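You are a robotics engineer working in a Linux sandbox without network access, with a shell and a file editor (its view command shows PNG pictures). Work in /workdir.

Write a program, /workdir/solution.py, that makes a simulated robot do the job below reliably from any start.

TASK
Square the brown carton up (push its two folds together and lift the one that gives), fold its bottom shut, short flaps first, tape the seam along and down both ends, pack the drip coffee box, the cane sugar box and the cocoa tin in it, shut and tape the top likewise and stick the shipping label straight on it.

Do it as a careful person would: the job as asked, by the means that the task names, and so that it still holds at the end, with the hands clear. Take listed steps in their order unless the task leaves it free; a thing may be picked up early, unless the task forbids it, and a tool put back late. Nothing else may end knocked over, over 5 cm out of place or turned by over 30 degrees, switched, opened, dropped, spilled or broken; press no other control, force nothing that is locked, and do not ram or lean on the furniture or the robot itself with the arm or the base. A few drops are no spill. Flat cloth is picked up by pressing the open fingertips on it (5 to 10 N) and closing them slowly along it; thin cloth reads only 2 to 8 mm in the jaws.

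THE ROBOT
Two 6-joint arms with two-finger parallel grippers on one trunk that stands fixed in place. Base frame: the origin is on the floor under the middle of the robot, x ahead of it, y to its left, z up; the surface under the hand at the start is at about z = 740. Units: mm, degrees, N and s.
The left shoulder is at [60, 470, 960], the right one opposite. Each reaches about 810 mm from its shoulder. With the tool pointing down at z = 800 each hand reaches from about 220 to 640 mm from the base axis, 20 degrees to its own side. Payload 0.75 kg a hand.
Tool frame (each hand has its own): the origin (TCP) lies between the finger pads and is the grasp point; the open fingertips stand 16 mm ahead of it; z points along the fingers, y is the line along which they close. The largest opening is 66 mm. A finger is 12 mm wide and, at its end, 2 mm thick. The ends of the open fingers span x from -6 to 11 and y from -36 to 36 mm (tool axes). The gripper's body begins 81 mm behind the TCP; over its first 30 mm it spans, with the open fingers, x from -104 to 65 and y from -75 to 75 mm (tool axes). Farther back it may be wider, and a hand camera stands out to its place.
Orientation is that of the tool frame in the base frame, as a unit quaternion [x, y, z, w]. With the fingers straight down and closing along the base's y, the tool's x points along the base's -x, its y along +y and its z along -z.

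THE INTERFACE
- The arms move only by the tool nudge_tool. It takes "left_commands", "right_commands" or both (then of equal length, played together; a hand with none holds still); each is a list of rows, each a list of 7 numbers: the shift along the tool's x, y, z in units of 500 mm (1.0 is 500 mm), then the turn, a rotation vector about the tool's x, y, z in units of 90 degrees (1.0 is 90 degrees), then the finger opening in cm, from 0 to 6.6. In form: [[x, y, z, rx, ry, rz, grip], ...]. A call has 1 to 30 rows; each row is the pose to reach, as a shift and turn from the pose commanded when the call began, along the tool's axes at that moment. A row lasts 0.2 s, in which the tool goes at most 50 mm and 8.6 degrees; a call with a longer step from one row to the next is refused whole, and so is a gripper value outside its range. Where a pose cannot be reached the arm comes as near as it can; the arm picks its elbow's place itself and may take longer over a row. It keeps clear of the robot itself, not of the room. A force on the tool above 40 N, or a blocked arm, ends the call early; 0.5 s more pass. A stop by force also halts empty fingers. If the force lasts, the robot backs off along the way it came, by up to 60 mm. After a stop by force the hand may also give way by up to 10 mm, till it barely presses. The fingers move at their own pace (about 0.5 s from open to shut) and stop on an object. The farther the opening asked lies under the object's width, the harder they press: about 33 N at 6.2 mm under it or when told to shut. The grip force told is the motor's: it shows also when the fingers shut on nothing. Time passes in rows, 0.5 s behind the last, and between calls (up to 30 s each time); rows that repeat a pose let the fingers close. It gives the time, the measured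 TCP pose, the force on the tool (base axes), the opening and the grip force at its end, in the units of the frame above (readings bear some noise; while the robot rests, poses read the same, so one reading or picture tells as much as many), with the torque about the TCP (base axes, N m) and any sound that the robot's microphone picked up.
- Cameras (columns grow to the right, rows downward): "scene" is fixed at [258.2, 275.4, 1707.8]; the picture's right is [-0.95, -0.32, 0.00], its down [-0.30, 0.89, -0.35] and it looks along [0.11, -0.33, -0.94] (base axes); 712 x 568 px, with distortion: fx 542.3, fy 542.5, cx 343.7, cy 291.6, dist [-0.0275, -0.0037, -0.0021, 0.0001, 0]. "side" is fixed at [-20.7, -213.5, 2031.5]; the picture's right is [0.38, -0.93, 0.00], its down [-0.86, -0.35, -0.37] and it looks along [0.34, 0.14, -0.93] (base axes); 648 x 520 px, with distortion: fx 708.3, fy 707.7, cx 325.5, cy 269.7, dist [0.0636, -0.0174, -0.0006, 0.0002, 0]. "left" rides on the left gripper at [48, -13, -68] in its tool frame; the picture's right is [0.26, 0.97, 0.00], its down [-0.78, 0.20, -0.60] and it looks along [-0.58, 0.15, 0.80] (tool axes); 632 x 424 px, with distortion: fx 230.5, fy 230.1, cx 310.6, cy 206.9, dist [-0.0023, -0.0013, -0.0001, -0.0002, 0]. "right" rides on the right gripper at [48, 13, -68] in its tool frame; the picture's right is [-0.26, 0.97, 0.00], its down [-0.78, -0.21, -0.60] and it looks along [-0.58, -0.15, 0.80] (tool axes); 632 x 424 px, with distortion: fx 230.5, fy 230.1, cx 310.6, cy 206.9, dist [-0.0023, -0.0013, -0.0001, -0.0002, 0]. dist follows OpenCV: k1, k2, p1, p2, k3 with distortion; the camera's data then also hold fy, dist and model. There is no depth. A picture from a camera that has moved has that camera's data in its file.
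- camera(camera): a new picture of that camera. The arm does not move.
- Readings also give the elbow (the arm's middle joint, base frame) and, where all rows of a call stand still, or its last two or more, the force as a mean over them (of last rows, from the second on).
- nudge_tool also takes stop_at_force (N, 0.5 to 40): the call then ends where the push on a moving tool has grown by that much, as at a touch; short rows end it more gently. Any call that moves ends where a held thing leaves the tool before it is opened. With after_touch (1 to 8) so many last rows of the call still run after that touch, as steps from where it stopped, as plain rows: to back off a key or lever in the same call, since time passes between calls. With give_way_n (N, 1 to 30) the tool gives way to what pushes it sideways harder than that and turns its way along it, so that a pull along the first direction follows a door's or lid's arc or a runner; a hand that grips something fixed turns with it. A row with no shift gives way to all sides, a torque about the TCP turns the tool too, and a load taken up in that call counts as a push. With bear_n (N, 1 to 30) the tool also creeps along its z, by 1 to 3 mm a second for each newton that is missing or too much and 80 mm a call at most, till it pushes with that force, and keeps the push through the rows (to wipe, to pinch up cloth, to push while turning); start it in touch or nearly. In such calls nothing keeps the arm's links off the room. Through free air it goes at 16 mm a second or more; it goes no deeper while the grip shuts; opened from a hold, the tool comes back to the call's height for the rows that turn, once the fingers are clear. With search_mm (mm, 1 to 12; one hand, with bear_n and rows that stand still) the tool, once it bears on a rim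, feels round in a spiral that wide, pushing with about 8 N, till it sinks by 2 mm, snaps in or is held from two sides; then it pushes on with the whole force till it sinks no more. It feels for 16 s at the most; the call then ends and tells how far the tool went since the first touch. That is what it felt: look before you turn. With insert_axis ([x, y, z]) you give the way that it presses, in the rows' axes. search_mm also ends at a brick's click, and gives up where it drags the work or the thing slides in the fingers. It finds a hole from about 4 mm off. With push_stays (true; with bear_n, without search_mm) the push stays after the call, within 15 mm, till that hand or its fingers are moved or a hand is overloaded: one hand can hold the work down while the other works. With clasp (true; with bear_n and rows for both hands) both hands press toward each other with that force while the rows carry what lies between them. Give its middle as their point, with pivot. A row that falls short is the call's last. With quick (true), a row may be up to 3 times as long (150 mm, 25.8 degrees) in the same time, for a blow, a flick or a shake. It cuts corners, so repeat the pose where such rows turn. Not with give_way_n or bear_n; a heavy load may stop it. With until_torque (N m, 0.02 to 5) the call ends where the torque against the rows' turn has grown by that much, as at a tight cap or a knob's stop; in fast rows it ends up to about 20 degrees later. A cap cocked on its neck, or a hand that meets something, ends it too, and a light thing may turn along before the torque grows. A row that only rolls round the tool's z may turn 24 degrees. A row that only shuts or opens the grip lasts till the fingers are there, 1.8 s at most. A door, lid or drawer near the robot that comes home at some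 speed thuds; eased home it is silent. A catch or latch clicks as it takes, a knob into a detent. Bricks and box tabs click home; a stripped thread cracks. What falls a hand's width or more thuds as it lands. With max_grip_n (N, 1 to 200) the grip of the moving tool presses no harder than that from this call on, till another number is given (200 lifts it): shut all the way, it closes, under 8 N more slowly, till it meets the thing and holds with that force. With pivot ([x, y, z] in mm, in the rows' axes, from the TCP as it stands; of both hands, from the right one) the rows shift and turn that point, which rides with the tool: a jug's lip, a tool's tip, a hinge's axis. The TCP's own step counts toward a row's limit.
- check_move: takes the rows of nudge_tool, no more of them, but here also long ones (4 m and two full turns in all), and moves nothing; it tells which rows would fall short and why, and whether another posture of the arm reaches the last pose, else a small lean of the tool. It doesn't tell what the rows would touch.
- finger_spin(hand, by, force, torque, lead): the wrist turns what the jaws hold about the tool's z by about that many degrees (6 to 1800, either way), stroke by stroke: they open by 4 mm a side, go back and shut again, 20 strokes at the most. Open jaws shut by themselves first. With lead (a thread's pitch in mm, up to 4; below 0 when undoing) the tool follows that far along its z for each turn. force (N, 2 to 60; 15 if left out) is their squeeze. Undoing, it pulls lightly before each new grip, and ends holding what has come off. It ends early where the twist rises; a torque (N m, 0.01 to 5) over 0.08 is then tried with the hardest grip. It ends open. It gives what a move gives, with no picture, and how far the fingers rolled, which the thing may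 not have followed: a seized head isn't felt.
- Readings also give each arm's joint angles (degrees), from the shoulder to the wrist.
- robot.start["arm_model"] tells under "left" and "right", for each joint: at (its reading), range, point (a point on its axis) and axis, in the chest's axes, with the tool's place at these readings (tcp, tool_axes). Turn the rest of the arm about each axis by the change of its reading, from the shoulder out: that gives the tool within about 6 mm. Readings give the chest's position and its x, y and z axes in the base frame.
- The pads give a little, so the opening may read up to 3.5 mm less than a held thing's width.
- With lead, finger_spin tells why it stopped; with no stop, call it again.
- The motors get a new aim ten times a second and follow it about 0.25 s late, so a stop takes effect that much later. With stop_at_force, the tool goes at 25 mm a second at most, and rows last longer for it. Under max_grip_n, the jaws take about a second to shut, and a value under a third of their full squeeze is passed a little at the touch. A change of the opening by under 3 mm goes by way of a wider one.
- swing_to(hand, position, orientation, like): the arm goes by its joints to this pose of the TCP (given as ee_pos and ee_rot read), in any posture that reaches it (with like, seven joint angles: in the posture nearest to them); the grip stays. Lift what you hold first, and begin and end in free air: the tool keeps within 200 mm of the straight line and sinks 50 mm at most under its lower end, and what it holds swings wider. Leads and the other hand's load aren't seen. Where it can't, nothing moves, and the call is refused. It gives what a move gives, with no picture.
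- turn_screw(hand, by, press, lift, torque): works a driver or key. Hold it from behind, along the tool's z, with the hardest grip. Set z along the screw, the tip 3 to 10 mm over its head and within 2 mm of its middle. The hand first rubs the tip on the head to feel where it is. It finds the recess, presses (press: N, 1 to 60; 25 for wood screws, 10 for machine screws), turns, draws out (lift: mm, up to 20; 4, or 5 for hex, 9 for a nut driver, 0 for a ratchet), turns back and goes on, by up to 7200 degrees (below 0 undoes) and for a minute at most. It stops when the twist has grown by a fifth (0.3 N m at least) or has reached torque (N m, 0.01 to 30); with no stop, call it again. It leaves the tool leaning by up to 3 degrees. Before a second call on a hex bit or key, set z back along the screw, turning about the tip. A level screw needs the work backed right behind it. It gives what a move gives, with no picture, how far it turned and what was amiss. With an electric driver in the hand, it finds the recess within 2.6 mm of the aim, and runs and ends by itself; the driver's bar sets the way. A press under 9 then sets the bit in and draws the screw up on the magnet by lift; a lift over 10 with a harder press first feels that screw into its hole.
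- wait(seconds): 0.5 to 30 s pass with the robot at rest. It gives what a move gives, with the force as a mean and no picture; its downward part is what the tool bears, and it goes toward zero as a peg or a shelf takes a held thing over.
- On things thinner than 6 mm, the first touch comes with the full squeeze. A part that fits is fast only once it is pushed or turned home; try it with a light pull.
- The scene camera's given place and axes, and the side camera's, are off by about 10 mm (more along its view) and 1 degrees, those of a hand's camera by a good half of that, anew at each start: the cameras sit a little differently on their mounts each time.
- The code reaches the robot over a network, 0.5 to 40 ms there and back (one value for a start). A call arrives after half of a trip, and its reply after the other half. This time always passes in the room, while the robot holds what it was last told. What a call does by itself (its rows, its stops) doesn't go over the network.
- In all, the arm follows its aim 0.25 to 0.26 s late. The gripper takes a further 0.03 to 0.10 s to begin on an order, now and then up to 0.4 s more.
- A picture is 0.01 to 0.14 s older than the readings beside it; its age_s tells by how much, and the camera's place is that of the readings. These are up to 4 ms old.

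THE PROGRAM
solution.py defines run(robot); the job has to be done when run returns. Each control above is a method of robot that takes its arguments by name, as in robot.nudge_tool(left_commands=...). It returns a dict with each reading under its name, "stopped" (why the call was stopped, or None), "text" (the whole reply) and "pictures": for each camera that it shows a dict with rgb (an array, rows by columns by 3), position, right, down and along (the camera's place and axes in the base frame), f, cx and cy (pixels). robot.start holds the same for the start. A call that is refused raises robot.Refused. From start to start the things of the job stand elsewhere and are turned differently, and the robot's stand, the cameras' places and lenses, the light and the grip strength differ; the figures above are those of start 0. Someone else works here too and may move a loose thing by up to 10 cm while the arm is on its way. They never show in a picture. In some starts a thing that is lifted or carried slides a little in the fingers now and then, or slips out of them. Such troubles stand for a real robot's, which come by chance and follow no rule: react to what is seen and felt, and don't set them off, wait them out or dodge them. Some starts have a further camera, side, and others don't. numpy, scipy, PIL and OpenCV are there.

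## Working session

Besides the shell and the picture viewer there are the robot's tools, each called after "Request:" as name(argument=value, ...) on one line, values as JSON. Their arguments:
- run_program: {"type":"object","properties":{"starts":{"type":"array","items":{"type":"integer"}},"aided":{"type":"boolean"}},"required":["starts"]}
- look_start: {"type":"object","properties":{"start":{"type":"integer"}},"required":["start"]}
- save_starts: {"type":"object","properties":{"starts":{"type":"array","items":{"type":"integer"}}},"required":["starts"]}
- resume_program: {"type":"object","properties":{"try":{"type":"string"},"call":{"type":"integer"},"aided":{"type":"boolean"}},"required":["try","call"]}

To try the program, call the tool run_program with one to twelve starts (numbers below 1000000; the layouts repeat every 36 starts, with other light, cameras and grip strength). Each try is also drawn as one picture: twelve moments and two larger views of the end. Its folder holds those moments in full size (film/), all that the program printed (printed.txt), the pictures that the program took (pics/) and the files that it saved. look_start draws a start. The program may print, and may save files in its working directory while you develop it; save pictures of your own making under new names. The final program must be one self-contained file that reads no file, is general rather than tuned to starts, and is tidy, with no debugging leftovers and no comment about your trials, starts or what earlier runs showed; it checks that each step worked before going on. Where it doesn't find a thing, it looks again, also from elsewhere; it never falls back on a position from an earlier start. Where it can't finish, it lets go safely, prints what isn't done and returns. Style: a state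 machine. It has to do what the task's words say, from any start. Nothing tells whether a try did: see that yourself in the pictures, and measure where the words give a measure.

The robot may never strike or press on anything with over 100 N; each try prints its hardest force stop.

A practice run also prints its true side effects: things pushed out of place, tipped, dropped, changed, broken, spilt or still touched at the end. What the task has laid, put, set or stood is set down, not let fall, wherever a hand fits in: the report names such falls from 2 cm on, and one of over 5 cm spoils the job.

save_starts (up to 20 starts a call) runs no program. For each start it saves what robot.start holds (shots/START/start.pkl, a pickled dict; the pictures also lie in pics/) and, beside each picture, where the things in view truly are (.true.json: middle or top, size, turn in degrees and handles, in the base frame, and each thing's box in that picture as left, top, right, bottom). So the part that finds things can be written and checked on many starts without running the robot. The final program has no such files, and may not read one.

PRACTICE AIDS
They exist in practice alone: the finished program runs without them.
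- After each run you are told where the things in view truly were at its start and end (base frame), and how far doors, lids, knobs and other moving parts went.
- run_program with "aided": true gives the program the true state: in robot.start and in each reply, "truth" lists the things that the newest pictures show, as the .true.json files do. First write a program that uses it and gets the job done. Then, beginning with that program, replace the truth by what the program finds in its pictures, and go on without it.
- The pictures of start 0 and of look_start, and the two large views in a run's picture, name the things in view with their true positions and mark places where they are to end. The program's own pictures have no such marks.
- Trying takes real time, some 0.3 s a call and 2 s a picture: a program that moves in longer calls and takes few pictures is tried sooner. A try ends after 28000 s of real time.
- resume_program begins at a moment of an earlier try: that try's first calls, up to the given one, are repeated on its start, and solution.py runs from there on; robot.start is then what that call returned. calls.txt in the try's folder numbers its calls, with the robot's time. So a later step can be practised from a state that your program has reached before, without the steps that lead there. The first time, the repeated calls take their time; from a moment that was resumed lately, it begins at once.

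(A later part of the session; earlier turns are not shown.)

```bash
cd /workdir; cat src/i_job.py
```

```text
# ----------------------------------------------------------------------------------------------- the job

WORK_HEADING = -56
STRAIGHT, SPLAYED, FOLDED, SHUT = (0, 0, 0, 0), (-31, -31, -24, -24), (78, 78, 52, 52), (90, 90, 90, 90)
TRIES, SETBACKS = 4, 4

# Where each good goes along the carton, the hand's pitch for it, its grip off the middle and its slant coming down:
# the two boxes lie on each other in one half, the tin stands in the other half.
PACKING = {COFFEE: (-42, 85, 28, 14), SUGAR: (-42, 85, 28, 14), TIN: (55, 70, 0, -8)}
SWINGS = {COFFEE: (0, 180), SUGAR: (0, 180), TIN: (0, 35, -35, 70, -70)}

# The state to go on with after a setback; the others are simply tried again.
AFTER_SETBACK = {"square": "find_carton", "stand_up": "find_carton", "turn_over": "find_carton", "shut": "check_flaps",
                 "hold": "check_flaps", "tape": "check_tape", "pack": "check_packing",
                 "stick_label": "check_label", "check_label": "stick_label"}


class Scene:
    """Where the things were last seen, and how to find them again."""

    def __init__(self, hands, eyes):
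        self.hands, self.eyes = hands, eyes
        self.carton = vec(420, -150, -90)       # place and heading
        self.on_flaps, self.flaps = True, STRAIGHT
        self.outline = None                     # the carton's last sighting
        self.goods = {name: Block(430, 130, 0, *good.size[:2], TABLE + good.size[2]) for name, good in GOODS.items()}
        self.label, self.gun = Frame(520, 190, 0), Frame(620, -540, 10)

    @property
    def middle(self):
        return ON_FLAPS if self.on_flaps else ON_BOTTOM

    @property
    def creases(self):
        """The standing carton's frame at the height of the upper short flaps' creases."""
        return Frame(*self.carton, self.middle + SHORT_CREASE)

    def see_shape(self, what, guesses, height, arms):
        """Find the carton in one of the shapes guessed, each with its further unknowns; returns those as seen."""
        def seek(pictures):
            return best_of(find(shape, np.r_[self.carton, unknowns], pictures, 280) for shape, unknowns in guesses)

        self.outline = self.eyes.locate(what, seek, vec(*self.carton[:2], height), 410, arms, 0.7)
        self.carton = self.outline.x[:3].copy()
        return self.outline.x[3:]

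    def see_flat(self):
        self.see_shape("flat carton", [(FLAT_CARTON, [])], TABLE, [self.hands.right])
        self.hands.blocks["carton"] = Block(*self.carton, 362, 253, TABLE + 12)
        return Frame(*self.carton)

    def see_tube(self):
        """Find the opened carton; returns the angle between its walls."""
        self.hands.blocks["carton"] = Block(*self.carton, 230, 253, TABLE + 157)
        return self.see_shape("opened carton", [(TUBE, [90])], TABLE + 80, self.hands.arms)[0]

    def see_carton(self, arms=None):
        """Find the standing carton and how its flaps lean."""
        self.block_carton()
        guess = standing_carton(self.on_flaps), [0, *self.flaps, *[0] * 4 * self.on_flaps]
        x = self.see_shape("carton", [guess], self.middle + 15, arms or self.hands.arms)
        self.carton[2] += x[0] / 2
        self.flaps = np.minimum(x[1:5], 90)
        self.block_carton()
        return self.creases

    def block_carton(self):
        outward = FLAP * max(0, -cos_sin(min(self.flaps))[1])
        top = self.middle + LONG_CREASE + FLAP * max(cos_sin(angle)[0] for angle in self.flaps)
        self.hands.blocks["carton"] = Block(*self.carton, 2 * (OUTER_LENGTH + outward), 2 * (OUTER_WIDTH + outward), top)

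    def still_there(self):
        """Just before the hands touch the carton: see that nobody has moved it."""
        shape, x = self.outline[:2]
        sighting = find(shape, x, [self.eyes.overview()], 150)
        if sighting.quality > 0.6 and norm(sighting.x[:2] - x[:2]) > 22:
            self.carton = sighting.x[:3]
            raise Setback("the carton has been moved")

    def see_tape(self):
        """Look along the seam from both ends; returns each of the tape's spots' contrast to the card."""
        shape, x = self.outline[:2]
        contrast = np.full(len(TAPE_SPOTS), -1.0)
        for views in SEAM_VIEWS:
            for arm, view in zip(self.hands.arms, views):
                picture = self.eyes.look(arm, self.creases.at(z=-20), 370, view)
                if picture and (sighting := fit(shape, x, [picture])).quality > 0.6:
                    top = Frame(*sighting.x[:3], self.middle + 52)
                    contrast = np.maximum(contrast, tape_contrast(picture, top, sighting.nudges[0]))
            if contrast.min() > TAPE_CONTRAST:
                break
        return contrast

    def seek_good(self, name, pictures, within=350):
        """Seek a good as it lay last and, failing that, on its other side."""
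        good, sightings = self.goods[name], []
        length, width, height = *2 * good.half, good.top - TABLE
        for size, doubt in (((length, width, height), 0), ((length, height, width), 0.08)):
            sighting = find(good_shape(name, size), vec(*good.origin[:2], good.heading), pictures, within)
            sightings.append(sighting._replace(quality=sighting.quality - doubt))
            if sighting.quality > 0.85:
                break
        return best_of(sightings)

    def see_good(self, name, sighting=None, enough=0.8):
        if sighting is None or sighting.quality < enough:
            sighting = self.eyes.locate(name, lambda pictures: self.seek_good(name, pictures),
                                        self.goods[name].at(z=TABLE + 20), 280, [self.hands.left])
        length, width, height = np.ptp(sighting.shape.hulls(NONE)[0], axis=0).round()
        self.goods[name] = self.hands.blocks[name] = Block(*sighting.x, length, width, TABLE + height)

    def in_carton(self, name):
        """Look into the open carton: whether enough of a good's colour shows there."""
        box = self.creases
        for view in (VIEWS[3], VIEWS[0], VIEWS[4]):
            if picture := self.eyes.look(self.hands.left, box.origin, 270, view):
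                opening = picture.filled(picture.silhouette([box.place(cuboid((-100, 100), (-70, 70), (0,)))]))
                if (picture.mask(GOODS[name].colour) & opening).sum() > 0.012 * opening.sum():
                    return True
        return False

    def seek_label(self, pictures, expected, height, within, check=None):
        return best_of(find(rigid(colour, LABEL, height, 180), vec(*expected.origin[:2], expected.heading), pictures,
                            within, check) for colour in ("white", "light"))

    def see_label(self, picture=None):
        def seek(pictures):
            return self.seek_label(pictures, self.label, LABEL_HEIGHT, 260, on_feeder)

        if picture is None or (sighting := seek([picture])).quality < 0.8:
            sighting = self.eyes.locate("label", seek, self.label.at(z=LABEL_HEIGHT), 280, [self.hands.left])
        self.label = Frame(*sighting.x[:2], wrap(sighting.x[2], 180))
        self.hands.blocks["feeder"] = Block(*self.label.at(21)[:2], self.label.heading, 142, 120, LABEL_HEIGHT)

    def label_still_there(self):
        self.still_there()
        sighting = self.seek_label([self.eyes.snap(self.hands.left)], self.label, LABEL_HEIGHT, 130, on_feeder)
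        if sighting.quality > 0.6 and norm(sighting.x[:2] - self.label.origin[:2]) > 12:
            raise Setback("the label has been moved")

    def see_gun(self, picture=None):
        def seek(pictures):
            return find(LYING_GUN, vec(*self.gun.at(*GUN_HANDLE[:2])[:2], self.gun.heading), pictures, 600)

        if picture is None or (sighting := seek([picture])).quality < 0.7:
            sighting = self.eyes.locate("tape gun", seek, self.gun.at(-170, 45, GUN_HEIGHT), 300,
                                        [self.hands.right], 0.7)
        self.gun = Frame(*Frame(*sighting.x).at(*-GUN_HANDLE[:2])[:2], sighting.x[2])
        self.hands.blocks["gun"] = Block(*self.gun.at(-141, 50)[:2], self.gun.heading, 307, 110, TABLE + 58)


class Job:
    """The state machine. Each state is a method that looks, acts, checks, and returns the name of the next state."""

    def __init__(self, robot):
        self.hands = Hands(robot)
        self.eyes = Eyes(self.hands)
        self.scene = Scene(self.hands, self.eyes)
        self.state = "calibrate"
        self.setbacks = Counter()
        self.todo = ["squaring the carton", "shutting the bottom", "taping the bottom",
                     *(f"packing the {name}" for name in GOODS), "shutting the top", "taping the top", "the label"]
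        self.flat_place = self.bottom_place = self.pack_place = None
        self.gun_way = self.strip = self.bare = self.in_hand = None

    def run(self):
        while self.state:
            self.advance()
        self.clear_hands()
        if self.todo:
            print("Not done:", ", ".join(self.todo))

    def advance(self):
        try:
            self.state = getattr(self, self.state)()
        except (Setback, self.hands.robot.Refused) as setback:
            print(f"{self.state}: {setback}")
            self.state = AFTER_SETBACK.get(self.state, self.state) if self.may_repeat(self.state) else None
            self.clear_hands()

    def may_repeat(self, what):
        self.setbacks[what, len(self.todo)] += 1
        return self.setbacks[what, len(self.todo)] < SETBACKS

    def done(self, step):
        if step in self.todo:
            self.todo.remove(step)

    @property
    def side(self):
        return "bottom" if self.scene.on_flaps else "top"

    def clear_hands(self):
        """Back out, put down what is held and go to rest, as far as that can be done."""
        hands = self.hands
        for step in (self.back_out, self.put_gun_back, self.put_good_down,
                     lambda: hands.rest(hands.left), lambda: hands.rest(hands.right)):
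            try:
                step()
            except (Setback, hands.robot.Refused) as setback:
                print("clearing the hands:", setback)

    def back_out(self):
        hands = self.hands
        for arm in hands.arms:
            arm.holding = arm.holding and hands.gap(arm) > 8
        low = [arm for arm in hands.arms
               if (arm is hands.left if arm.holding else hands.clearance(arm, arm.q) < 20)]
        if low:
            ways = {arm: arm.goal.pushing(NONE) for arm in low}
            back = {arm: pose.shifted(-25 * pose.R[:, 2]) for arm, pose in ways.items()}
            hands.move(**{arm.name: [ways[arm], back[arm], back[arm].shifted(90 * Z)] for arm in low}, step=12)

    # ---- getting ready

    def calibrate(self):
        for arm in self.hands.arms:
            self.hands.rest(arm)
        self.scene.see_flat()
        self.hands.rest(self.hands.right)
        self.scene.carton = self.eyes.calibrate(self.scene.carton)
        return "survey"

    def survey(self):
        """Find the other things, and choose places for the work that keep clear of the feeder and the gun."""
        scene = self.scene
        picture = self.eyes.look(self.hands.left, vec(440, 150, TABLE), 430, VIEWS[0])
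        for name in GOODS:
            scene.see_good(name, scene.seek_good(name, [picture]))
        scene.see_label(picture)
        self.eyes.look(self.hands.left, vec(400, 300, TABLE), 400, VIEWS[3])
        scene.see_gun()
        self.flat_place = self.free_place(385, -115, 100, (-85, -75, -95), [(0, 430, 310), (-10, 640, 190)])
        self.bottom_place = self.free_place(378, -55, 60, (WORK_HEADING,), [(0, 290, 230)])
        self.pack_place = self.free_place(375, -20, 30, (WORK_HEADING,), [(0, 270, 210)])
        self.pack_place[2] += ramp(self.pack_place[1], (-50, 0), (-20, 6))   # the far end has to stay in the gun's reach
        return "clear_table"

    def free_place(self, x, y, leeway, headings, footprints):
        """A place near x, y where the footprints (shift along, length, width) are free."""
        def merit(place):
            blocks = [Block(*Frame(*place).at(u)[:2], place[2], length, width) for u, length, width in footprints]
            gap = min(block.gap(self.hands.blocks[name]) for block in blocks for name in ("feeder", "gun"))
            return 5 * min(gap, 0) - math.hypot(1.5 * (place[0] - x), place[1] - y) - abs(place[2] - headings[0])

        places = itertools.product(range(x - 30, x + 31, 10), range(y + 20, y - leeway - 1, -10), headings)
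        return vec(*max(places, key=merit))

    def spare_room(self, good):
        """How far a good lies from where the carton and the left hand will be, and within that arm's easy reach."""
        flat = Frame(*self.flat_place)
        zones = [Block(*self.flat_place, 420, 300), Block(*flat.at(-230)[:2], flat.heading, 150, 190)]
        for place in (self.bottom_place, self.pack_place):
            zones.append(Block(*Frame(*place).at(-90)[:2], place[2], 400, 190))
        flaps = min(Block(*self.pack_place, *size).beside(good.origin) for size in ((300, 150), (210, 220)))
        return min(flaps - 125, 585 - norm((good.origin - self.hands.left.shoulder) * LEVEL), *map(good.gap, zones))

    def clear_table(self):
        """Move a good that is in the way to a bare spot at the left."""
        goods, shoulder = self.scene.goods, self.hands.left.shoulder
        in_the_way = [name for name in GOODS if self.spare_room(goods[name]) < -5]
        if not in_the_way:
            return "lay_out"
        name = min(in_the_way, key=lambda name: norm(goods[name].origin - shoulder))
        self.park(name)
        return "clear_table" if self.may_repeat(name) else None

    def bare_spot(self, name):
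        good, shoulder = self.scene.goods[name], self.hands.left.shoulder
        others = [block for other, block in self.hands.blocks.items() if other != name]

        def merit(spot):
            room = min(12, spot.samples()[:, 0].min() - 270, *(spot.gap(other) - 28 for other in others))
            if room < -40:
                return room
            bare = self.eyes.bare[spot.beside(self.eyes.cells) < 12].mean()
            askew = abs(spot.heading - heading_of(spot.origin - shoulder))
            return min(room, self.spare_room(spot)) + 30 * bare + (spot.origin[1] - .3 * spot.origin[0] - askew) / 100

        places = itertools.product(range(300, 580, 20), range(210, 420, 20), (-90, -45, 0))
        return max((Block(*place, *2 * good.half, good.top) for place in places), key=merit)

    def carry_paths(self, name, ways, target):
        return [carry_path(self.hands.left, self.scene.goods[name], target, way) for way in ways]

    def can_carry(self, name, ways, target):
        return self.hands.plan(self.hands.left, self.carry_paths(name, ways, target), ("carton", name)).room > -5

    def pull_nearer(self, name):
        """Drag a good toward the left shoulder, on a way that is free."""
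        hands, good = self.hands, self.scene.goods[name]
        inward = heading_of(hands.left.shoulder - good.origin)

        def merit(shift):
            sweep = [Block(*(good.origin + t * shift)[:2], good.heading, *2 * good.half) for t in (.25, .5, .75, 1)]
            gap = min(place.gap(block) for place in sweep for other, block in hands.blocks.items() if other != name)
            return shift @ toward(inward) + 6 * min(gap - 12, 0)

        shift = max((length * toward(inward + off) for length in (40, 70, 100) for off in range(-60, 61, 20)), key=merit)
        end = Block(*(good.origin + shift)[:2], good.heading, *2 * good.half, good.top)
        slide(hands, hands.left, name, good, end, 0, 6)
        self.scene.goods[name] = hands.blocks[name] = end
        self.scene.see_good(name)

    def park(self, name):
        scene, spot = self.scene, self.bare_spot(name)
        target = Frame(*spot.origin[:2], spot.heading, TABLE)
        ways = [Way(pitch, swing, skew, 0, 0, TABLE + 105)
                for skew in (0, 18) for pitch in (85, 70, 55, 42) for swing in SWINGS[name]]
        if not self.can_carry(name, ways, target):
            return self.pull_nearer(name)
        self.carry(name, ways, lambda: target)
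        scene.goods[name] = self.hands.blocks[name] = spot
        scene.see_good(name, scene.seek_good(name, [self.eyes.snap(self.hands.left)], 60), 0.6)

    def carry(self, name, ways, target, look_at_target=None):
        """Reach for a good, look at it from close by, take it and set it down on the frame that target() gives."""
        hands, scene, arm = self.hands, self.scene, self.hands.left
        arm.tip = TIP
        for _ in range(TRIES):
            before, paths = scene.goods[name], self.carry_paths(name, ways, target())
            path = hands.enter(arm, paths, ("carton", name))
            hands.move(left=path[1], step=25)
            sighting = scene.seek_good(name, [self.eyes.snap(arm)], 130)
            if sighting.quality > 0.5 and norm(sighting.x[:2] - before.origin[:2]) < 15:
                break
            hands.move(left=path[0], step=25)
            scene.see_good(name, sighting)
        else:
            raise Setback(f"the {name} does not stay where it was seen")
        scene.see_good(name, sighting, 0.5)
        good, way = scene.goods[name], next(way for way, other in zip(ways, paths) if other is path)
        self.in_hand = name
        pick_up(hands, carry_path(arm, good, target(), way), 2 * good.half[1])
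        del hands.blocks[name]
        if look_at_target:
            look_at_target()
        set_down(hands, carry_path(arm, good, target(), way), 2 * good.half[1])

    def put_good_down(self):
        """Set a good that is still in the left hand down on a bare spot."""
        hands, arm = self.hands, self.hands.left
        if arm.holding:
            spot = self.bare_spot(self.in_hand)
            pitch = -math.degrees(math.asin(arm.goal.R[2, 2]))
            target = Frame(*spot.origin[:2], spot.heading, TABLE)
            path = carry_path(arm, spot, target, Way(pitch, 0, 0, 0, 0, TABLE + 202))
            hands.move(left=arm.goal.shifted(max(0, path[5].p[2] - arm.goal.p[2]) * Z))
            set_down(hands, path, 2 * spot.half[1])
            self.scene.goods[self.in_hand] = hands.blocks[self.in_hand] = spot

    def lay_out(self):
        """Drag the flat carton to where both hands reach its folds."""
        self.hands.rest(self.hands.left)
        for _ in range(TRIES):
            flat = self.scene.see_flat()
            miss = self.scene.carton - self.flat_place
            if norm(miss[:2]) < 18 and abs(miss[2]) < 7:
                return "square"
            slide(self.hands, self.hands.right, "carton", flat, Frame(*self.flat_place), OPEN, 10)
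        raise Setback("the flat carton does not go to its place")

    # ---- squaring and standing up

    def square(self):
        flat = Frame(*self.scene.carton)
        crease = spring_open(self.hands, flat, self.scene.still_there)
        self.scene.carton = vec(*flat.at(-63)[:2], flat.heading)
        bend_over(self.hands, crease, flat.heading, 14)
        return "stand_up"

    def stand_up(self):
        """Turn the squared carton onto its top flaps."""
        angle = self.scene.see_tube()
        tube = Frame(*self.scene.carton)
        if angle < 80:
            bend_over(self.hands, tube.at(105, 0, TABLE + 2.5), tube.heading, angle)
            raise Setback("the carton had sprung back")
        self.done("squaring the carton")
        start, end = tube.at(75 * cos_sin(angle)[0])[:2], self.bottom_place
        keys = [(*start, TABLE + 88, tube.heading, 0, 21), (*start, TABLE + 183, tube.heading, 0, 7),
                (*(start + end[:2]) / 2, TABLE + 175, (tube.heading + end[2]) / 2, -45, 0),
                (*end[:2], ON_FLAPS + 50, end[2], -90, 3.5), (*end[:2], ON_FLAPS - 1, end[2], -90, 7)]
        clasp_and_carry(self.hands, [(keys, (45,)), (keys, (-45,))], self.scene.still_there)
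        self.scene.carton, self.scene.flaps = end.copy(), STRAIGHT
        return "shut"

    def find_carton(self):
        """See how the carton lies after a setback, and go on from there."""
        scene, taped = self.scene, "shutting the bottom" not in self.todo
        guesses = [(standing_carton(True), [0, *SHUT, *STRAIGHT])] if taped else [
            (FLAT_CARTON, []), (TUBE, [90]), (TUBE, [50]), (standing_carton(True), [0] * 9)]
        self.hands.blocks["carton"] = Block(*scene.carton, 330, 330, TABLE + (180 if taped else 255))
        scene.see_shape("carton", guesses, TABLE + 80, self.hands.arms)
        if not taped:
            return "lay_out" if scene.outline.shape is FLAT_CARTON else "stand_up" if scene.outline.shape is TUBE else "shut"
        if scene.see_tape()[3:-3].max() > 2 * TAPE_CONTRAST:
            return "turn_over"
        scene.on_flaps, scene.flaps = False, STRAIGHT
        return "splay"

    def at_work_place(self):
        """Look at the standing carton, and carry it back to its place if it has strayed."""
        scene, place = self.scene, self.bottom_place if self.scene.on_flaps else self.pack_place
        for _ in range(2):
            box = scene.see_carton()
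            if norm(scene.carton[:2] - place[:2]) < 40 and abs(scene.carton[2] - place[2]) < 15:
                break
            keys = [(*pose[:2], scene.middle + z, pose[2], 0, 25)
                    for pose, z in ((scene.carton, 0), (scene.carton, 15), (place, 15), (place, -1))]
            clasp_and_carry(self.hands, [(keys, (0, 180))], scene.still_there)
            scene.carton = place.copy()
        else:
            box = scene.see_carton()
        return box

    # ---- shutting and taping

    def shut(self):
        box = self.at_work_place()
        fold_flaps(self.hands, box, self.scene.flaps, 114 if self.scene.on_flaps else 104, self.scene.still_there)
        self.scene.flaps = FOLDED
        return "check_flaps"

    def check_flaps(self):
        """The long flaps have to lie over the short ones; if not, they are opened and folded again."""
        self.at_work_place()
        long_flaps = self.scene.flaps[2:]
        if min(long_flaps) > 25:
            self.bare = np.ones(len(TAPE_SPOTS), bool)
            return "hold"
        if not self.may_repeat("folding"):
            return None
        return "splay" if max(long_flaps) > 8 else "shut"

    def hold(self):
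        hands, scene = self.hands, self.scene
        hold_shut(hands, scene.creases)
        scene.flaps = SHUT
        scene.see_carton([hands.right])
        if hands.tip(hands.left)[2] > scene.creases.origin[2] + 19:
            raise Setback("the flaps do not go down")
        self.done(f"shutting the {self.side}")
        return "tape"

    def take_gun(self):
        """Returns the grip on it."""
        hands, scene, arm = self.hands, self.scene, self.hands.right

        def approach():
            lifts = [gun_lift(scene.gun, twist, x) for twist in (0, 7, 14, 21, 28) for x in (520, 545)]
            return hands.enter(arm, [[lift[0].shifted(130 * Z).opened(OPEN), lift[0].shifted(30 * Z).opened(46), *lift]
                                     for lift in lifts], ("gun",))

        arm.tip = TIP
        for _ in range(TRIES):
            approach()
            before = scene.gun.origin
            scene.see_gun(self.eyes.snap(arm))
            if norm(scene.gun.origin - before) < 20:
                break
        _, above, *lift = approach()
        hands.move(right=above)
        hands.move(right=lift[0].shifted(-11 * Z).opened(above.grip), step=6)
        if hands.tip(arm)[2] > TABLE + 15:
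            raise Setback("a finger has landed on the gun")
        lift = [pose.shifted((hands.tip(arm)[2] - TABLE) * Z) for pose in lift]
        hands.move(right=lift[0].opened(above.grip), rows=3)
        hands.grip(arm, 0, 5)
        if not 16 < hands.gap(arm) < 30:
            hands.grip(arm, OPEN)
            raise Setback("the gun's handle is not in the fingers")
        arm.holding, self.gun_way = True, lift
        hands.move(right=lift[1], step=15)
        grip = shifted_grip(GUN_GRIP, measure_grip(self.eyes, GUN_GRIP, vec(8, 4, 1, 2)))
        hands.move(right=lift[2:-2])
        bear_gun(arm, GUN_GRIP)
        hands.move(right=lift[-2:], step=15)
        return grip

    def put_gun_back(self):
        hands, arm = self.hands, self.hands.right
        if arm.holding:
            way = self.gun_way[::-1]
            if self.strip:
                self.strip.leave()
            hands.move(right=way[0], step=30)
            hands.move(right=way[1], step=15)
            arm.load, arm.tip = None, TIP
            hands.move(right=way[2:], step=15)
            arm.holding = False
            hands.grip(arm, 46)
            hands.move(right=arm.goal.shifted(130 * Z), step=30)
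        arm.load = self.strip = None

    def tape(self):
        hands = self.hands
        self.strip = TapeRun(self.eyes, self.scene.creases, self.take_gun(), self.bare)
        self.strip.up_the_end()
        self.strip.along_the_seam()
        self.strip.down_the_end()
        self.put_gun_back()
        hands.move(left=hands.left.goal.pushing(NONE).shifted(70 * Z))
        return "check_tape"

    def check_tape(self):
        """Tape again while there are gaps."""
        self.at_work_place()
        if min(self.scene.flaps[2:]) < 75:
            return "check_flaps" if self.may_repeat("taping") else None
        contrast = self.scene.see_tape()
        self.bare = (contrast >= 0) & (contrast < TAPE_CONTRAST)
        if not self.bare.any():
            self.done(f"taping the {self.side}")
        elif self.may_repeat("taping"):
            return "hold"
        elif self.bare.sum() > 3:
            return None
        return "turn_over" if self.scene.on_flaps else "stick_label"

    # ---- packing

    def turn_over(self):
        scene = self.scene
        (*start, heading), end = scene.carton, self.pack_place
        near_feeder = Block(*end[:2], -65, 230, 320).gap(self.hands.blocks["feeder"]) < 0
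        high, rolls = ON_FLAPS + (110 if near_feeder else 55), (0, 20, -20, 45, -45, 135, -135, 160, -160, 180)
        clasp_and_carry(self.hands, [
            ([(*start, ON_FLAPS, heading, 0, pitch), (*(start + end[:2]) / 2, high, -65, 0, 10),
              (*end[:2], high, -65, way, 10), (*end[:2], ON_BOTTOM + 1, end[2], way, 25)], rolls)
            for way in (180, -180) for pitch in (15, 28)], scene.still_there)
        scene.carton, scene.on_flaps, scene.flaps = end.copy(), False, STRAIGHT
        return "splay"

    @property
    def unpacked(self):
        return [name for name in GOODS if f"packing the {name}" in self.todo]

    def splay(self):
        box = self.at_work_place()
        splay_flaps(self.hands, box, self.scene.flaps, self.scene.still_there)
        self.scene.flaps = SPLAYED
        return "pack" if self.unpacked and not self.scene.on_flaps else "shut"

    def pack(self):
        scene, name = self.scene, self.unpacked[0]
        u, pitch, off_centre, slant = PACKING[name]
        floor = 7 + (scene.goods[COFFEE].top if name == SUGAR else TABLE)
        ways = [Way(pitch, swing, 0, off_centre, slant, TABLE + 202) for swing in SWINGS[name]]

        def target():
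            return Frame(*scene.creases.at(u)[:2], scene.carton[2], floor)

        if self.spare_room(scene.goods[name]) < -25 or not self.can_carry(name, ways, target()):
            self.park(name)
            return "pack" if self.may_repeat("parking") else None
        self.carry(name, ways, target, lambda: scene.see_carton([self.hands.right]))
        return "check_packing"

    def check_packing(self):
        name = self.unpacked[0]
        self.hands.rest(self.hands.right)
        if self.scene.in_carton(name):
            self.hands.blocks.pop(name, None)
            self.done(f"packing the {name}")
        else:
            self.scene.see_good(name)
            if not self.may_repeat("packing"):
                return None
        return "pack" if self.unpacked else "shut"

    # ---- the label

    def stick_label(self):
        scene = self.scene
        scene.see_label()
        lay_label(self.hands, scene.label, Frame(*scene.carton, ON_BOTTOM + 52.5), scene.label_still_there)
        return "check_label"

    def check_label(self):
        scene = self.scene
        box = self.at_work_place()
        meant = Frame(*box.at(0, LABEL_SIDE)[:2], box.heading)
        x = self.eyes.locate("label on the carton", lambda pictures: scene.seek_label(pictures, meant, ON_BOTTOM + 53, 70),
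                             meant.at(z=ON_BOTTOM + 53), 260, [self.hands.left], 0.7).x
        if abs(x[2] - box.heading) < 8:
            self.done("the label")
        return None


def run(robot):
    Job(robot).run()
```

```bash
cd /workdir; cat src/a_math.py src/b_arm.py
```

```text
"""Set up a carton, tape its bottom, pack it, tape its top and label it.

The program has four layers: geometry, the arms (Arm, Hands), vision (Picture, fit, Eyes) and the job
itself, a state machine (Job). Units are mm, degrees, N and s; places are in the base frame.
"""
import itertools
import math
import re
from collections import Counter, namedtuple

import cv2
import numpy as np
from scipy.spatial.transform import Rotation

X, Y, Z = np.eye(3)
NONE = np.zeros(3)
LEVEL = X + Y
TABLE = 740.0


class Setback(Exception):
    """A step did not go as it should."""


# ---------------------------------------------------------------------------------------------- geometry

def vec(*values):
    return np.array(values, float)


def norm(v):
    return float(np.linalg.norm(v))


def unit(v):
    return v / norm(v)


def wrap(angle, period=360):
    return (angle + period / 2) % period - period / 2


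def cos_sin(angle):
    return math.cos(math.radians(angle)), math.sin(math.radians(angle))


def toward(heading):
    return vec(*cos_sin(heading), 0)


def heading_of(v):
    return math.degrees(math.atan2(v[1], v[0]))


def turn(vector):
    """The rotation matrix of a rotation vector."""
    return cv2.Rodrigues(np.radians(vector))[0]


def turn_of(R):
    """The rotation vector of a rotation matrix."""
    if np.trace(R) < -0.9:
        return Rotation.from_matrix(R).as_rotvec(degrees=True)
    sine = vec(R[2, 1] - R[1, 2], R[0, 2] - R[2, 0], R[1, 0] - R[0, 1]) / 2
    return sine * math.degrees(math.atan2(norm(sine), (np.trace(R) - 1) / 2)) / max(norm(sine), 1e-12)


def slerp(A, B, t):
    return A @ turn(turn_of(A.T @ B) * t)


def ramp(x, *knots):
    """The value at x of the broken line through the knots (x, value)."""
    return float(np.interp(x, *zip(*knots)))


def between(keys, parts):
    """The keys after the first, with evenly spaced ones put in; parts(change) tells how many."""
    out = []
    for a, b in itertools.pairwise(np.array(keys, float)):
        n = max(1, math.ceil(parts(b - a)))
        out += [a + (b - a) * k / n for k in range(1, n + 1)]
    return out


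class Frame:
    """A place and a heading; u runs along the heading, v to its left."""

    def __init__(self, x, y, heading, z=0.0):
        self.origin, self.heading = vec(x, y, z), heading
        self.u, self.v = toward(heading), toward(heading + 90)

    def at(self, u=0.0, v=0.0, z=0.0):
        return self.origin + u * self.u + v * self.v + z * Z

    def place(self, points):
        return self.origin + points @ np.array([self.u, self.v, Z])


class Block(Frame):
    """An upright box on the table: something to keep clear of."""

    def __init__(self, x, y, heading, length, width, top=TABLE):
        super().__init__(x, y, heading)
        self.half, self.top = vec(length, width) / 2, top

    def beside(self, points):
        """The signed distance of points from the footprint."""
        d = abs((points - self.origin) @ np.column_stack([self.u, self.v])) - self.half
        return np.linalg.norm(np.maximum(d, 0), axis=-1) + np.minimum(d.max(-1), 0)

    def clearance(self, points):
        return np.maximum(self.beside(points), points[..., 2] - self.top).min()

    def samples(self):
        steps = np.linspace(-1, 1, 5)
        return self.place(np.array([(i * self.half[0], j * self.half[1], 0) for i in steps for j in steps]))

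    def gap(self, other):
        return min(self.beside(other.samples()).min(), other.beside(self.samples()).min())


# -------------------------------------------------------------------------------------------------- arms

OPEN = 66.0
TIP, LOWER_EDGE, UPPER_EDGE = vec(4, 0, 16), vec(9, 0, 16), vec(-1, 0, 16)   # of the fingertips, in tool axes
UPPER_ARM, ELBOW_OFFSET, FOREARM, HAND_LENGTH = math.hypot(300, 60), math.degrees(math.atan2(60, 300)), 300.0, 199.8
TOOL_AHEAD = np.column_stack([-Z, Y, X])
LOWEST, HIGHEST = vec(-175, -104, 2, -175, -105, -175), vec(175, 70, 178, 175, 126, 175)
REST, HIGH = vec(5, -25, 100, 0, 50, 0), vec(25, -12, 88)
TRUNK = Block(-105, 0, 0, 600, 2000, 845)

# The soft joints: sag for each mm of lever of elbow, wrist, hand and camera; the share of it that the motors
# do not read; friction at no load and for each degree of sag; give for each N mm.
SAG = np.array([[0, 0, 0, 0], [.19, .64, .16, .43], [0, .57, .05, .38],
                [0, 0, .92, 0], [0, 0, .55, -.16], [0, 0, 0, 0]]) / 300
UNREAD_SAG = vec(0, .1, .25, 0, .15, 0)
FRICTION, LOAD_FRICTION = vec(.34, .13, .36, .22, .18, .42), vec(0, .51, .36, 0, 0, 0)
GIVE = vec(.76, .32, .29, .92, .51, 2.0) / 1000

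# Outermost points of the hand in tool axes: rail, cameras, wrist.
HAND_BODY = np.array([(0, 75, -90), (0, -75, -90), (0, 40, -81), (0, -40, -81), (-104, 0, -100), (-55, 0, -90),
                      (65, 20, -80), (65, -20, -80), (0, 0, -200)], float)


class Pose(namedtuple("Pose", "p R grip push")):
    """Where the TCP is to be, the finger opening, and the force that the hand is to exert there."""

    def shifted(self, shift):
        return self._replace(p=self.p + shift)

    def opened(self, grip):
        return self._replace(grip=grip)

    def pushing(self, push):
        return self._replace(push=push)

    def blend(self, other, t):
        return Pose(self.p + (other.p - self.p) * t, slerp(self.R, other.R, t), other.grip,
                    self.push + (other.push - self.push) * t)

    def steps_to(self, other, mm, degrees):
        return max(norm(other.p - self.p) / mm, norm(turn_of(self.R.T @ other.R)) / degrees,
                   norm(other.push - self.push) / 4)

    def row_to(self, other):
        """The row of nudge_tool that leads to another pose."""
        row = [*(self.R.T @ (other.p - self.p) / 500), *(turn_of(self.R.T @ other.R) / 90), other.grip / 10]
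        return [float(value) for value in row]

    def outline(self):
        """Points of the hand's body, then of the fingers' backs, then the two fingertips."""
        half = self.grip / 2
        fingers = [(0, half + 20, -35), (0, -half - 20, -35), (0, half + 2, 16), (0, -half - 2, 16)]
        return self.p + np.vstack([HAND_BODY, fingers]) @ self.R.T


def pitched(heading, pitch, roll=0.0):
    """The tool's axes when it points along a heading and down by pitch; at roll 0 the fingers close level."""
    return turn(heading * Z) @ turn(pitch * Y) @ turn(roll * X) @ TOOL_AHEAD


ArmState = namedtuple("ArmState", "q sense goal order")


class Arm:
    """One arm's kinematics and softness, and the state that it was last sent to."""

    def __init__(self, name, sign):
        self.name, self.sign = name, sign
        self.shoulder = vec(60, -470 * sign, 960)
        self.zero = np.zeros(6)      # true joint angles less the read ones
        self.mount = np.zeros(6)     # shift and turn of the camera on its mount
        self.sense = np.zeros(6)     # which way each joint last moved
        self.tip = TIP               # the point in tool axes at which the hand pushes
        self.load = None             # place in tool axes and weight of a held thing
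        self.holding = False
        self.q = self.goal = self.order = None

    @property
    def state(self):
        return ArmState(self.q, self.sense, self.goal, self.order)

    @state.setter
    def state(self, state):
        self.q, self.sense, self.goal, self.order = state

    def pose(self, point, pitch, heading=None, roll=0.0, grip=OPEN, push=NONE, tip=TIP):
        """The pose that puts tip at point; without a heading the tool lies in the arm's own plane."""
        p = point
        for _ in range(3 if heading is None else 1):
            R = pitched(heading_of(p - self.shoulder) if heading is None else heading, pitch, roll)
            p = point - R @ tip
        return Pose(p, R, grip, push)

    def chain(self, q):
        """The TCP, the tool's axes, and each joint's axis and a point on it."""
        s = self.sign
        A = turn(s * q[0] * Z)
        across = A[:, 1]
        elbow = self.shoulder + A @ turn(q[1] * Y) @ vec(60, 0, 300)
        A = A @ turn((q[1] + q[2] - 90) * Y)
        forearm = A[:, 0]
        wrist = elbow + FOREARM * forearm
        A = A @ turn(s * q[3] * X)
        bend = A[:, 1]
        A = A @ turn(q[4] * Y) @ turn(s * q[5] * X)
        axes = np.array([s * Z, across, across, s * forearm, bend, s * A[:, 0]])
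        points = np.array([self.shoulder, self.shoulder, elbow, wrist, wrist, wrist])
        return wrist + HAND_LENGTH * A[:, 0], A @ TOOL_AHEAD, axes, points

    def pose_at(self, q, grip=OPEN):
        return Pose(*self.chain(q)[:2], grip, NONE)

    def spare_reach(self, pose):
        return UPPER_ARM + FOREARM - norm(pose.p - HAND_LENGTH * pose.R[:, 2] - self.shoulder)

    def postures(self, pose):
        """The joint angles that give a pose: the wrist bent one way and the other."""
        w = pose.p - HAND_LENGTH * pose.R[:, 2] - self.shoulder
        d = norm(w)
        if not 60 < d < UPPER_ARM + FOREARM - 1:
            return []
        pan = heading_of(w)
        lift = (90 - ELBOW_OFFSET - math.degrees(math.asin(w[2] / d))
                - math.degrees(math.acos((UPPER_ARM ** 2 + d * d - FOREARM ** 2) / (2 * UPPER_ARM * d))))
        elbow = 180 + ELBOW_OFFSET - math.degrees(
            math.acos((UPPER_ARM ** 2 + FOREARM ** 2 - d * d) / (2 * UPPER_ARM * FOREARM)))
        M = (turn(pan * Z) @ turn((lift + elbow - 90) * Y)).T @ pose.R @ TOOL_AHEAD.T
        twist, bend, roll = np.degrees([math.atan2(M[1, 0], -M[2, 0]), math.acos(min(1, max(-1, M[0, 0]))),
                                        math.atan2(M[0, 1], M[0, 2])])
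        s = self.sign
        return [vec(s * pan, lift, elbow, s * twist, bend, s * roll),
                vec(s * pan, lift, elbow, s * wrap(twist + 180), -bend, s * wrap(roll + 180))]

    def posture_near(self, pose, q):
        options = [q + wrap(option - q) for option in self.postures(pose)]
        if not options:
            raise Setback(f"a place is out of the {self.name} arm's reach")
        new = min(options, key=lambda option: abs(option - q).sum())
        twist = new[3] - q[3]
        if abs(new[4] * cos_sin(twist)[1]) < 0.3 and abs(new[4]) < 4:   # a straight wrist need not twist
            new[3:] = q[3], new[4] * cos_sin(twist)[0], q[5] + wrap(new[5] + twist - q[5])
        return new

    def sag(self, q):
        p, R, axes, points = self.chain(q)
        masses = np.array([points[2], points[3], p, p + 100 * R[:, 0]])
        levers = np.einsum("jk,jmk->jm", axes, np.cross(masses[None] - points[:, None], -Z))
        levers[:, 3] -= levers[:, 2]
        return (levers * SAG).sum(1)

    def true_angles(self, read):
        return read + self.zero + UNREAD_SAG * self.sag(read)

    def aim(self, q, push=NONE):
        """The joint angles to ask for so that the arm comes to rest at q and exerts the push."""
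        p, R, axes, points = self.chain(q)
        moments = np.cross(p + R @ self.tip - points, push)
        if self.load is not None:
            moments += np.cross(p + R @ self.load[0] - points, self.load[1] * Z)
        sag = self.sag(q)
        friction = (FRICTION + LOAD_FRICTION * abs(sag)) * self.sense
        return q - self.zero - (1 + UNREAD_SAG) * sag + friction + GIVE * (axes * moments).sum(1)

    def advance(self, pose):
        """Take a pose as the next goal; returns the pose to order for it."""
        q = self.posture_near(pose, self.q)
        self.sense = np.clip(self.sense + (q - self.q) / 0.08, -1, 1)
        self.q, self.goal = q, pose
        return self.pose_at(self.aim(q, pose.push), pose.grip)

    def room(self, path, q, blocks):
        """How far (in degrees, or 2 mm) a path begun in posture q keeps from all limits and from the blocks."""
        poses = path[:1]
        for a, b in itertools.pairwise(path):
            n = math.ceil(a.steps_to(b.pushing(a.push), 40, 8))
            poses += [a.blend(b, k / n) for k in range(1, n + 1)]
        reach = min(map(self.spare_reach, poses))
        if reach < 2:
            return reach - 100
        points = np.array([pose.outline() for pose in poses])
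        room = min(reach, points[:, :-4, 2].min() - TABLE - 2, *(b.clearance(points) for b in [TRUNK, *blocks])) / 2
        for pose in poses:
            new = self.posture_near(pose, q)
            to_limit = min((new - self.zero - LOWEST).min(), (HIGHEST - new + self.zero).min()) - 3
            room, q = min(room, to_limit - 10 * (to_limit < -2), 45 - abs(new - q).max()), new
        return room


Plan = namedtuple("Plan", "room path q")


class Hands:
    """Moves both arms, making up for their softness, and keeps the latest readings."""

    def __init__(self, robot):
        self.robot, self.reading = robot, dict(robot.start)
        self.arms = self.left, self.right = Arm("left", -1), Arm("right", 1)
        self.blocks = {}
        self.sounds = []
        for arm in self.arms:
            self.resync(arm)
            arm.goal = arm.pose_at(arm.q)

    def note(self, reply):
        self.reading.update(reply)
        self.sounds += [word.strip() for line in re.findall("heard: (.*)", reply["text"]) for word in line.split(",")]
        return reply

    def angles(self, arm):
        return np.delete(vec(*self.reading[arm.name + "_joint angles"]), 2)

    def gap(self, arm):
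        return self.reading[arm.name + "_finger_gap"]

    def corrected(self, arm, p, R):
        """A pose on the hand as the motors read it, put where the calibrated arm has it."""
        angles = self.angles(arm)
        read, true = arm.pose_at(angles), arm.pose_at(arm.true_angles(angles))
        change = true.R @ read.R.T
        return true.p + change @ (p - read.p), change @ R

    def where(self, arm):
        R = Rotation.from_quat(self.reading[arm.name + "_ee_rot"]).as_matrix()
        return Pose(*self.corrected(arm, vec(*self.reading[arm.name + "_ee_pos"]), R), self.gap(arm), NONE)

    def tip(self, arm):
        pose = self.where(arm)
        return pose.p + pose.R @ arm.tip

    def lag(self, arm):
        """How far the hand's tip is from its goal."""
        return self.tip(arm) - arm.goal.p - arm.goal.R @ arm.tip

    def resync(self, arm):
        """After a stop the robot holds the arm where it is."""
        arm.q, arm.sense = arm.true_angles(self.angles(arm)), np.zeros(6)
        arm.order = arm.pose_at(arm.aim(arm.q))

    def wait(self, seconds):
        self.note(self.robot.wait(seconds=seconds))

    def move(self, left=None, right=None, step=20, rows=1):
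        """Go in straight lines through a pose or a list of poses for each hand, both hands keeping pace."""
        paths = {arm: [path] if isinstance(path, Pose) else path
                 for arm, path in zip(self.arms, (left, right)) if path is not None}
        goals = {arm: [arm.goal] for arm in paths}
        for k in range(max(map(len, paths.values()))):
            legs = {arm: (goals[arm][-1], path[min(k, len(path) - 1)]) for arm, path in paths.items()}
            n = max(rows, *(math.ceil(a.steps_to(b, step, 6) - 1e-6) for a, b in legs.values()))
            for arm, (a, b) in legs.items():
                goals[arm] += [a.blend(b, j / n) for j in range(1, n + 1)]
        todo = [dict(zip(goals, poses)) for poses in zip(*goals.values())][1:]
        while todo:
            todo = self.play(todo)

    @staticmethod
    def rows_for(todo):
        """The rows of one call: for each, the number of its goal and the arms' states."""
        rows = []
        for index, goals in enumerate(todo):
            if len(rows) > 24:
                break
            legs = {arm: (arm.order, arm.advance(goal)) for arm, goal in goals.items()}
            n = max(1, *(math.ceil(a.steps_to(b, 49, 8.5)) for a, b in legs.values()))
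            for j in range(1, n + 1):
                for arm, (a, b) in legs.items():
                    arm.order = a.blend(b, j / n)
                rows.append((index, {arm: arm.state for arm in legs}))
        if len(rows) > 30:
            raise Setback("an arm would have to jump")
        return rows

    def play(self, todo):
        """Send as many goals as fit in one call; returns those that are still to do."""
        start = {arm: arm.state for arm in todo[0]}
        try:
            rows = self.rows_for(todo)
        finally:
            for arm, state in start.items():
                arm.state = state
        reply = self.note(self.robot.nudge_tool(**{
            arm.name + "_commands": [arm.order.row_to(states[arm].order) for _, states in rows] for arm in start}))
        short = {name: [int(row) for row in re.findall(r"\d+", numbers)]
                 for name, numbers in re.findall(r"(\w+) hand out of reach[^:]*:([^(]*)", reply["text"])}
        stop_row = re.search(r"row (\d+)", reply["stopped"] or "")
        last = len(rows)
        if stop_row:
            last = int(stop_row[1])
        elif short and len(start) == 2:
            last = min(min(numbers, default=last) for numbers in short.values())
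        index, states = rows[last - 1]
        for arm, state in states.items():
            arm.state = state
            if last in short.get(arm.name, ()) and not arm.goal.push.any():
                self.resync(arm)
        return self.after_stop(reply["stopped"], todo[index:]) if reply["stopped"] else todo[index + 1:]

    def after_stop(self, why, rest):
        """Go on if the fingers have merely come off a flap; anything else ends the step."""
        arm = self.left if "left hand" in why else self.right
        if "left the tool" not in why or arm.holding:
            self.halt(why)
        idle = {arm: arm.goal for arm in self.arms}
        for arm in self.arms:
            self.resync(arm)
        return [{**idle, **goals} for goals in rest[:1] + rest]

    def halt(self, why):
        for arm in self.arms:
            grip = arm.goal.grip
            self.resync(arm)
            arm.goal = arm.pose_at(arm.q, grip)
        raise Setback(why)

    def grip(self, arm, opening, rows=4):
        self.move(**{arm.name: arm.goal.opened(opening)}, rows=rows)

    def swing(self, arm, q, splits=2):
        """Go by the joints, in shorter legs if the robot refuses the whole."""
        arm.sense = np.sign(q - arm.q)
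        angles = arm.aim(q)
        order = arm.pose_at(angles)
        try:
            reply = self.note(self.robot.swing_to(
                hand=arm.name, position=order.p.tolist(), orientation=Rotation.from_matrix(order.R).as_quat().tolist(),
                like=np.insert(angles, 2, 0).tolist()))
        except self.robot.Refused as refusal:
            if not splits:
                raise Setback(str(refusal)) from refusal
            self.swing(arm, (arm.q + q) / 2, splits - 1)
            return self.swing(arm, q, splits - 1)
        arm.q, arm.goal, arm.order = q, arm.pose_at(q, arm.goal.grip), order
        if reply["stopped"]:
            self.halt(reply["stopped"])

    def clearance(self, arm, q):
        """How far the hand in a posture is from the table, the things on it and the other hand."""
        points = arm.pose_at(q, arm.goal.grip).outline()
        other = (self.right if arm is self.left else self.left).goal.outline()
        return min(points[:, 2].min() - TABLE - 60, np.linalg.norm(points[:, None] - other, axis=2).min() - 50,
                   *(block.clearance(points) for block in [TRUNK, *self.blocks.values()]))

    def travel(self, arm, q):
        """Swing to a posture: directly if that way is clear, else over the top."""
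        def spare(route):
            legs = between([arm.q, *route], lambda change: abs(change).max() / 4)
            return min(min(self.clearance(arm, w) for w in legs) - needed, 0)

        def lifted(w, pan):
            return np.r_[pan, HIGH[1:], w[3:]]

        needed = min(25, self.clearance(arm, arm.q) - 3, self.clearance(arm, q) - 3)
        middle = (arm.q + q) / 2
        routes = [[q]] if abs(q - arm.q).max() < 70 else []
        routes += [[lifted(middle, HIGH[0]), q], [lifted(arm.q, HIGH[0]), lifted(q, HIGH[0]), q],
                   [lifted(arm.q, arm.q[0]), lifted(q, q[0]), q]]
        for w in next((route for route in routes if spare(route) == 0), None) or max(routes, key=spare):
            self.swing(arm, w)

    def rest(self, arm):
        if abs(arm.q - REST).max() > 1:
            self.travel(arm, REST)

    def plan(self, arm, paths, touching=("carton",)):
        """Of the paths offered, and the postures to begin them in, the one with the most room; early ones first."""
        blocks = [block for name, block in self.blocks.items() if name not in touching]
        best = Plan(-math.inf, None, None)
        for rank, path in enumerate(paths):
            if best.room > 14 - rank / 4:
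                break
            for q in arm.postures(path[0]):
                room = min(arm.room(path, q, blocks), 14) - rank / 4 - abs(q - arm.q).max() / 200
                if room > best.room:
                    best = Plan(room, path, q)
        return best

    def enter(self, arm, paths, touching=("carton",)):
        """Choose a path and bring the hand to its beginning."""
        plan = self.plan(arm, paths, touching)
        if plan.room < -10:
            raise Setback(f"the {arm.name} arm has no room for this")
        self.travel(arm, plan.q)
        return plan.path
```

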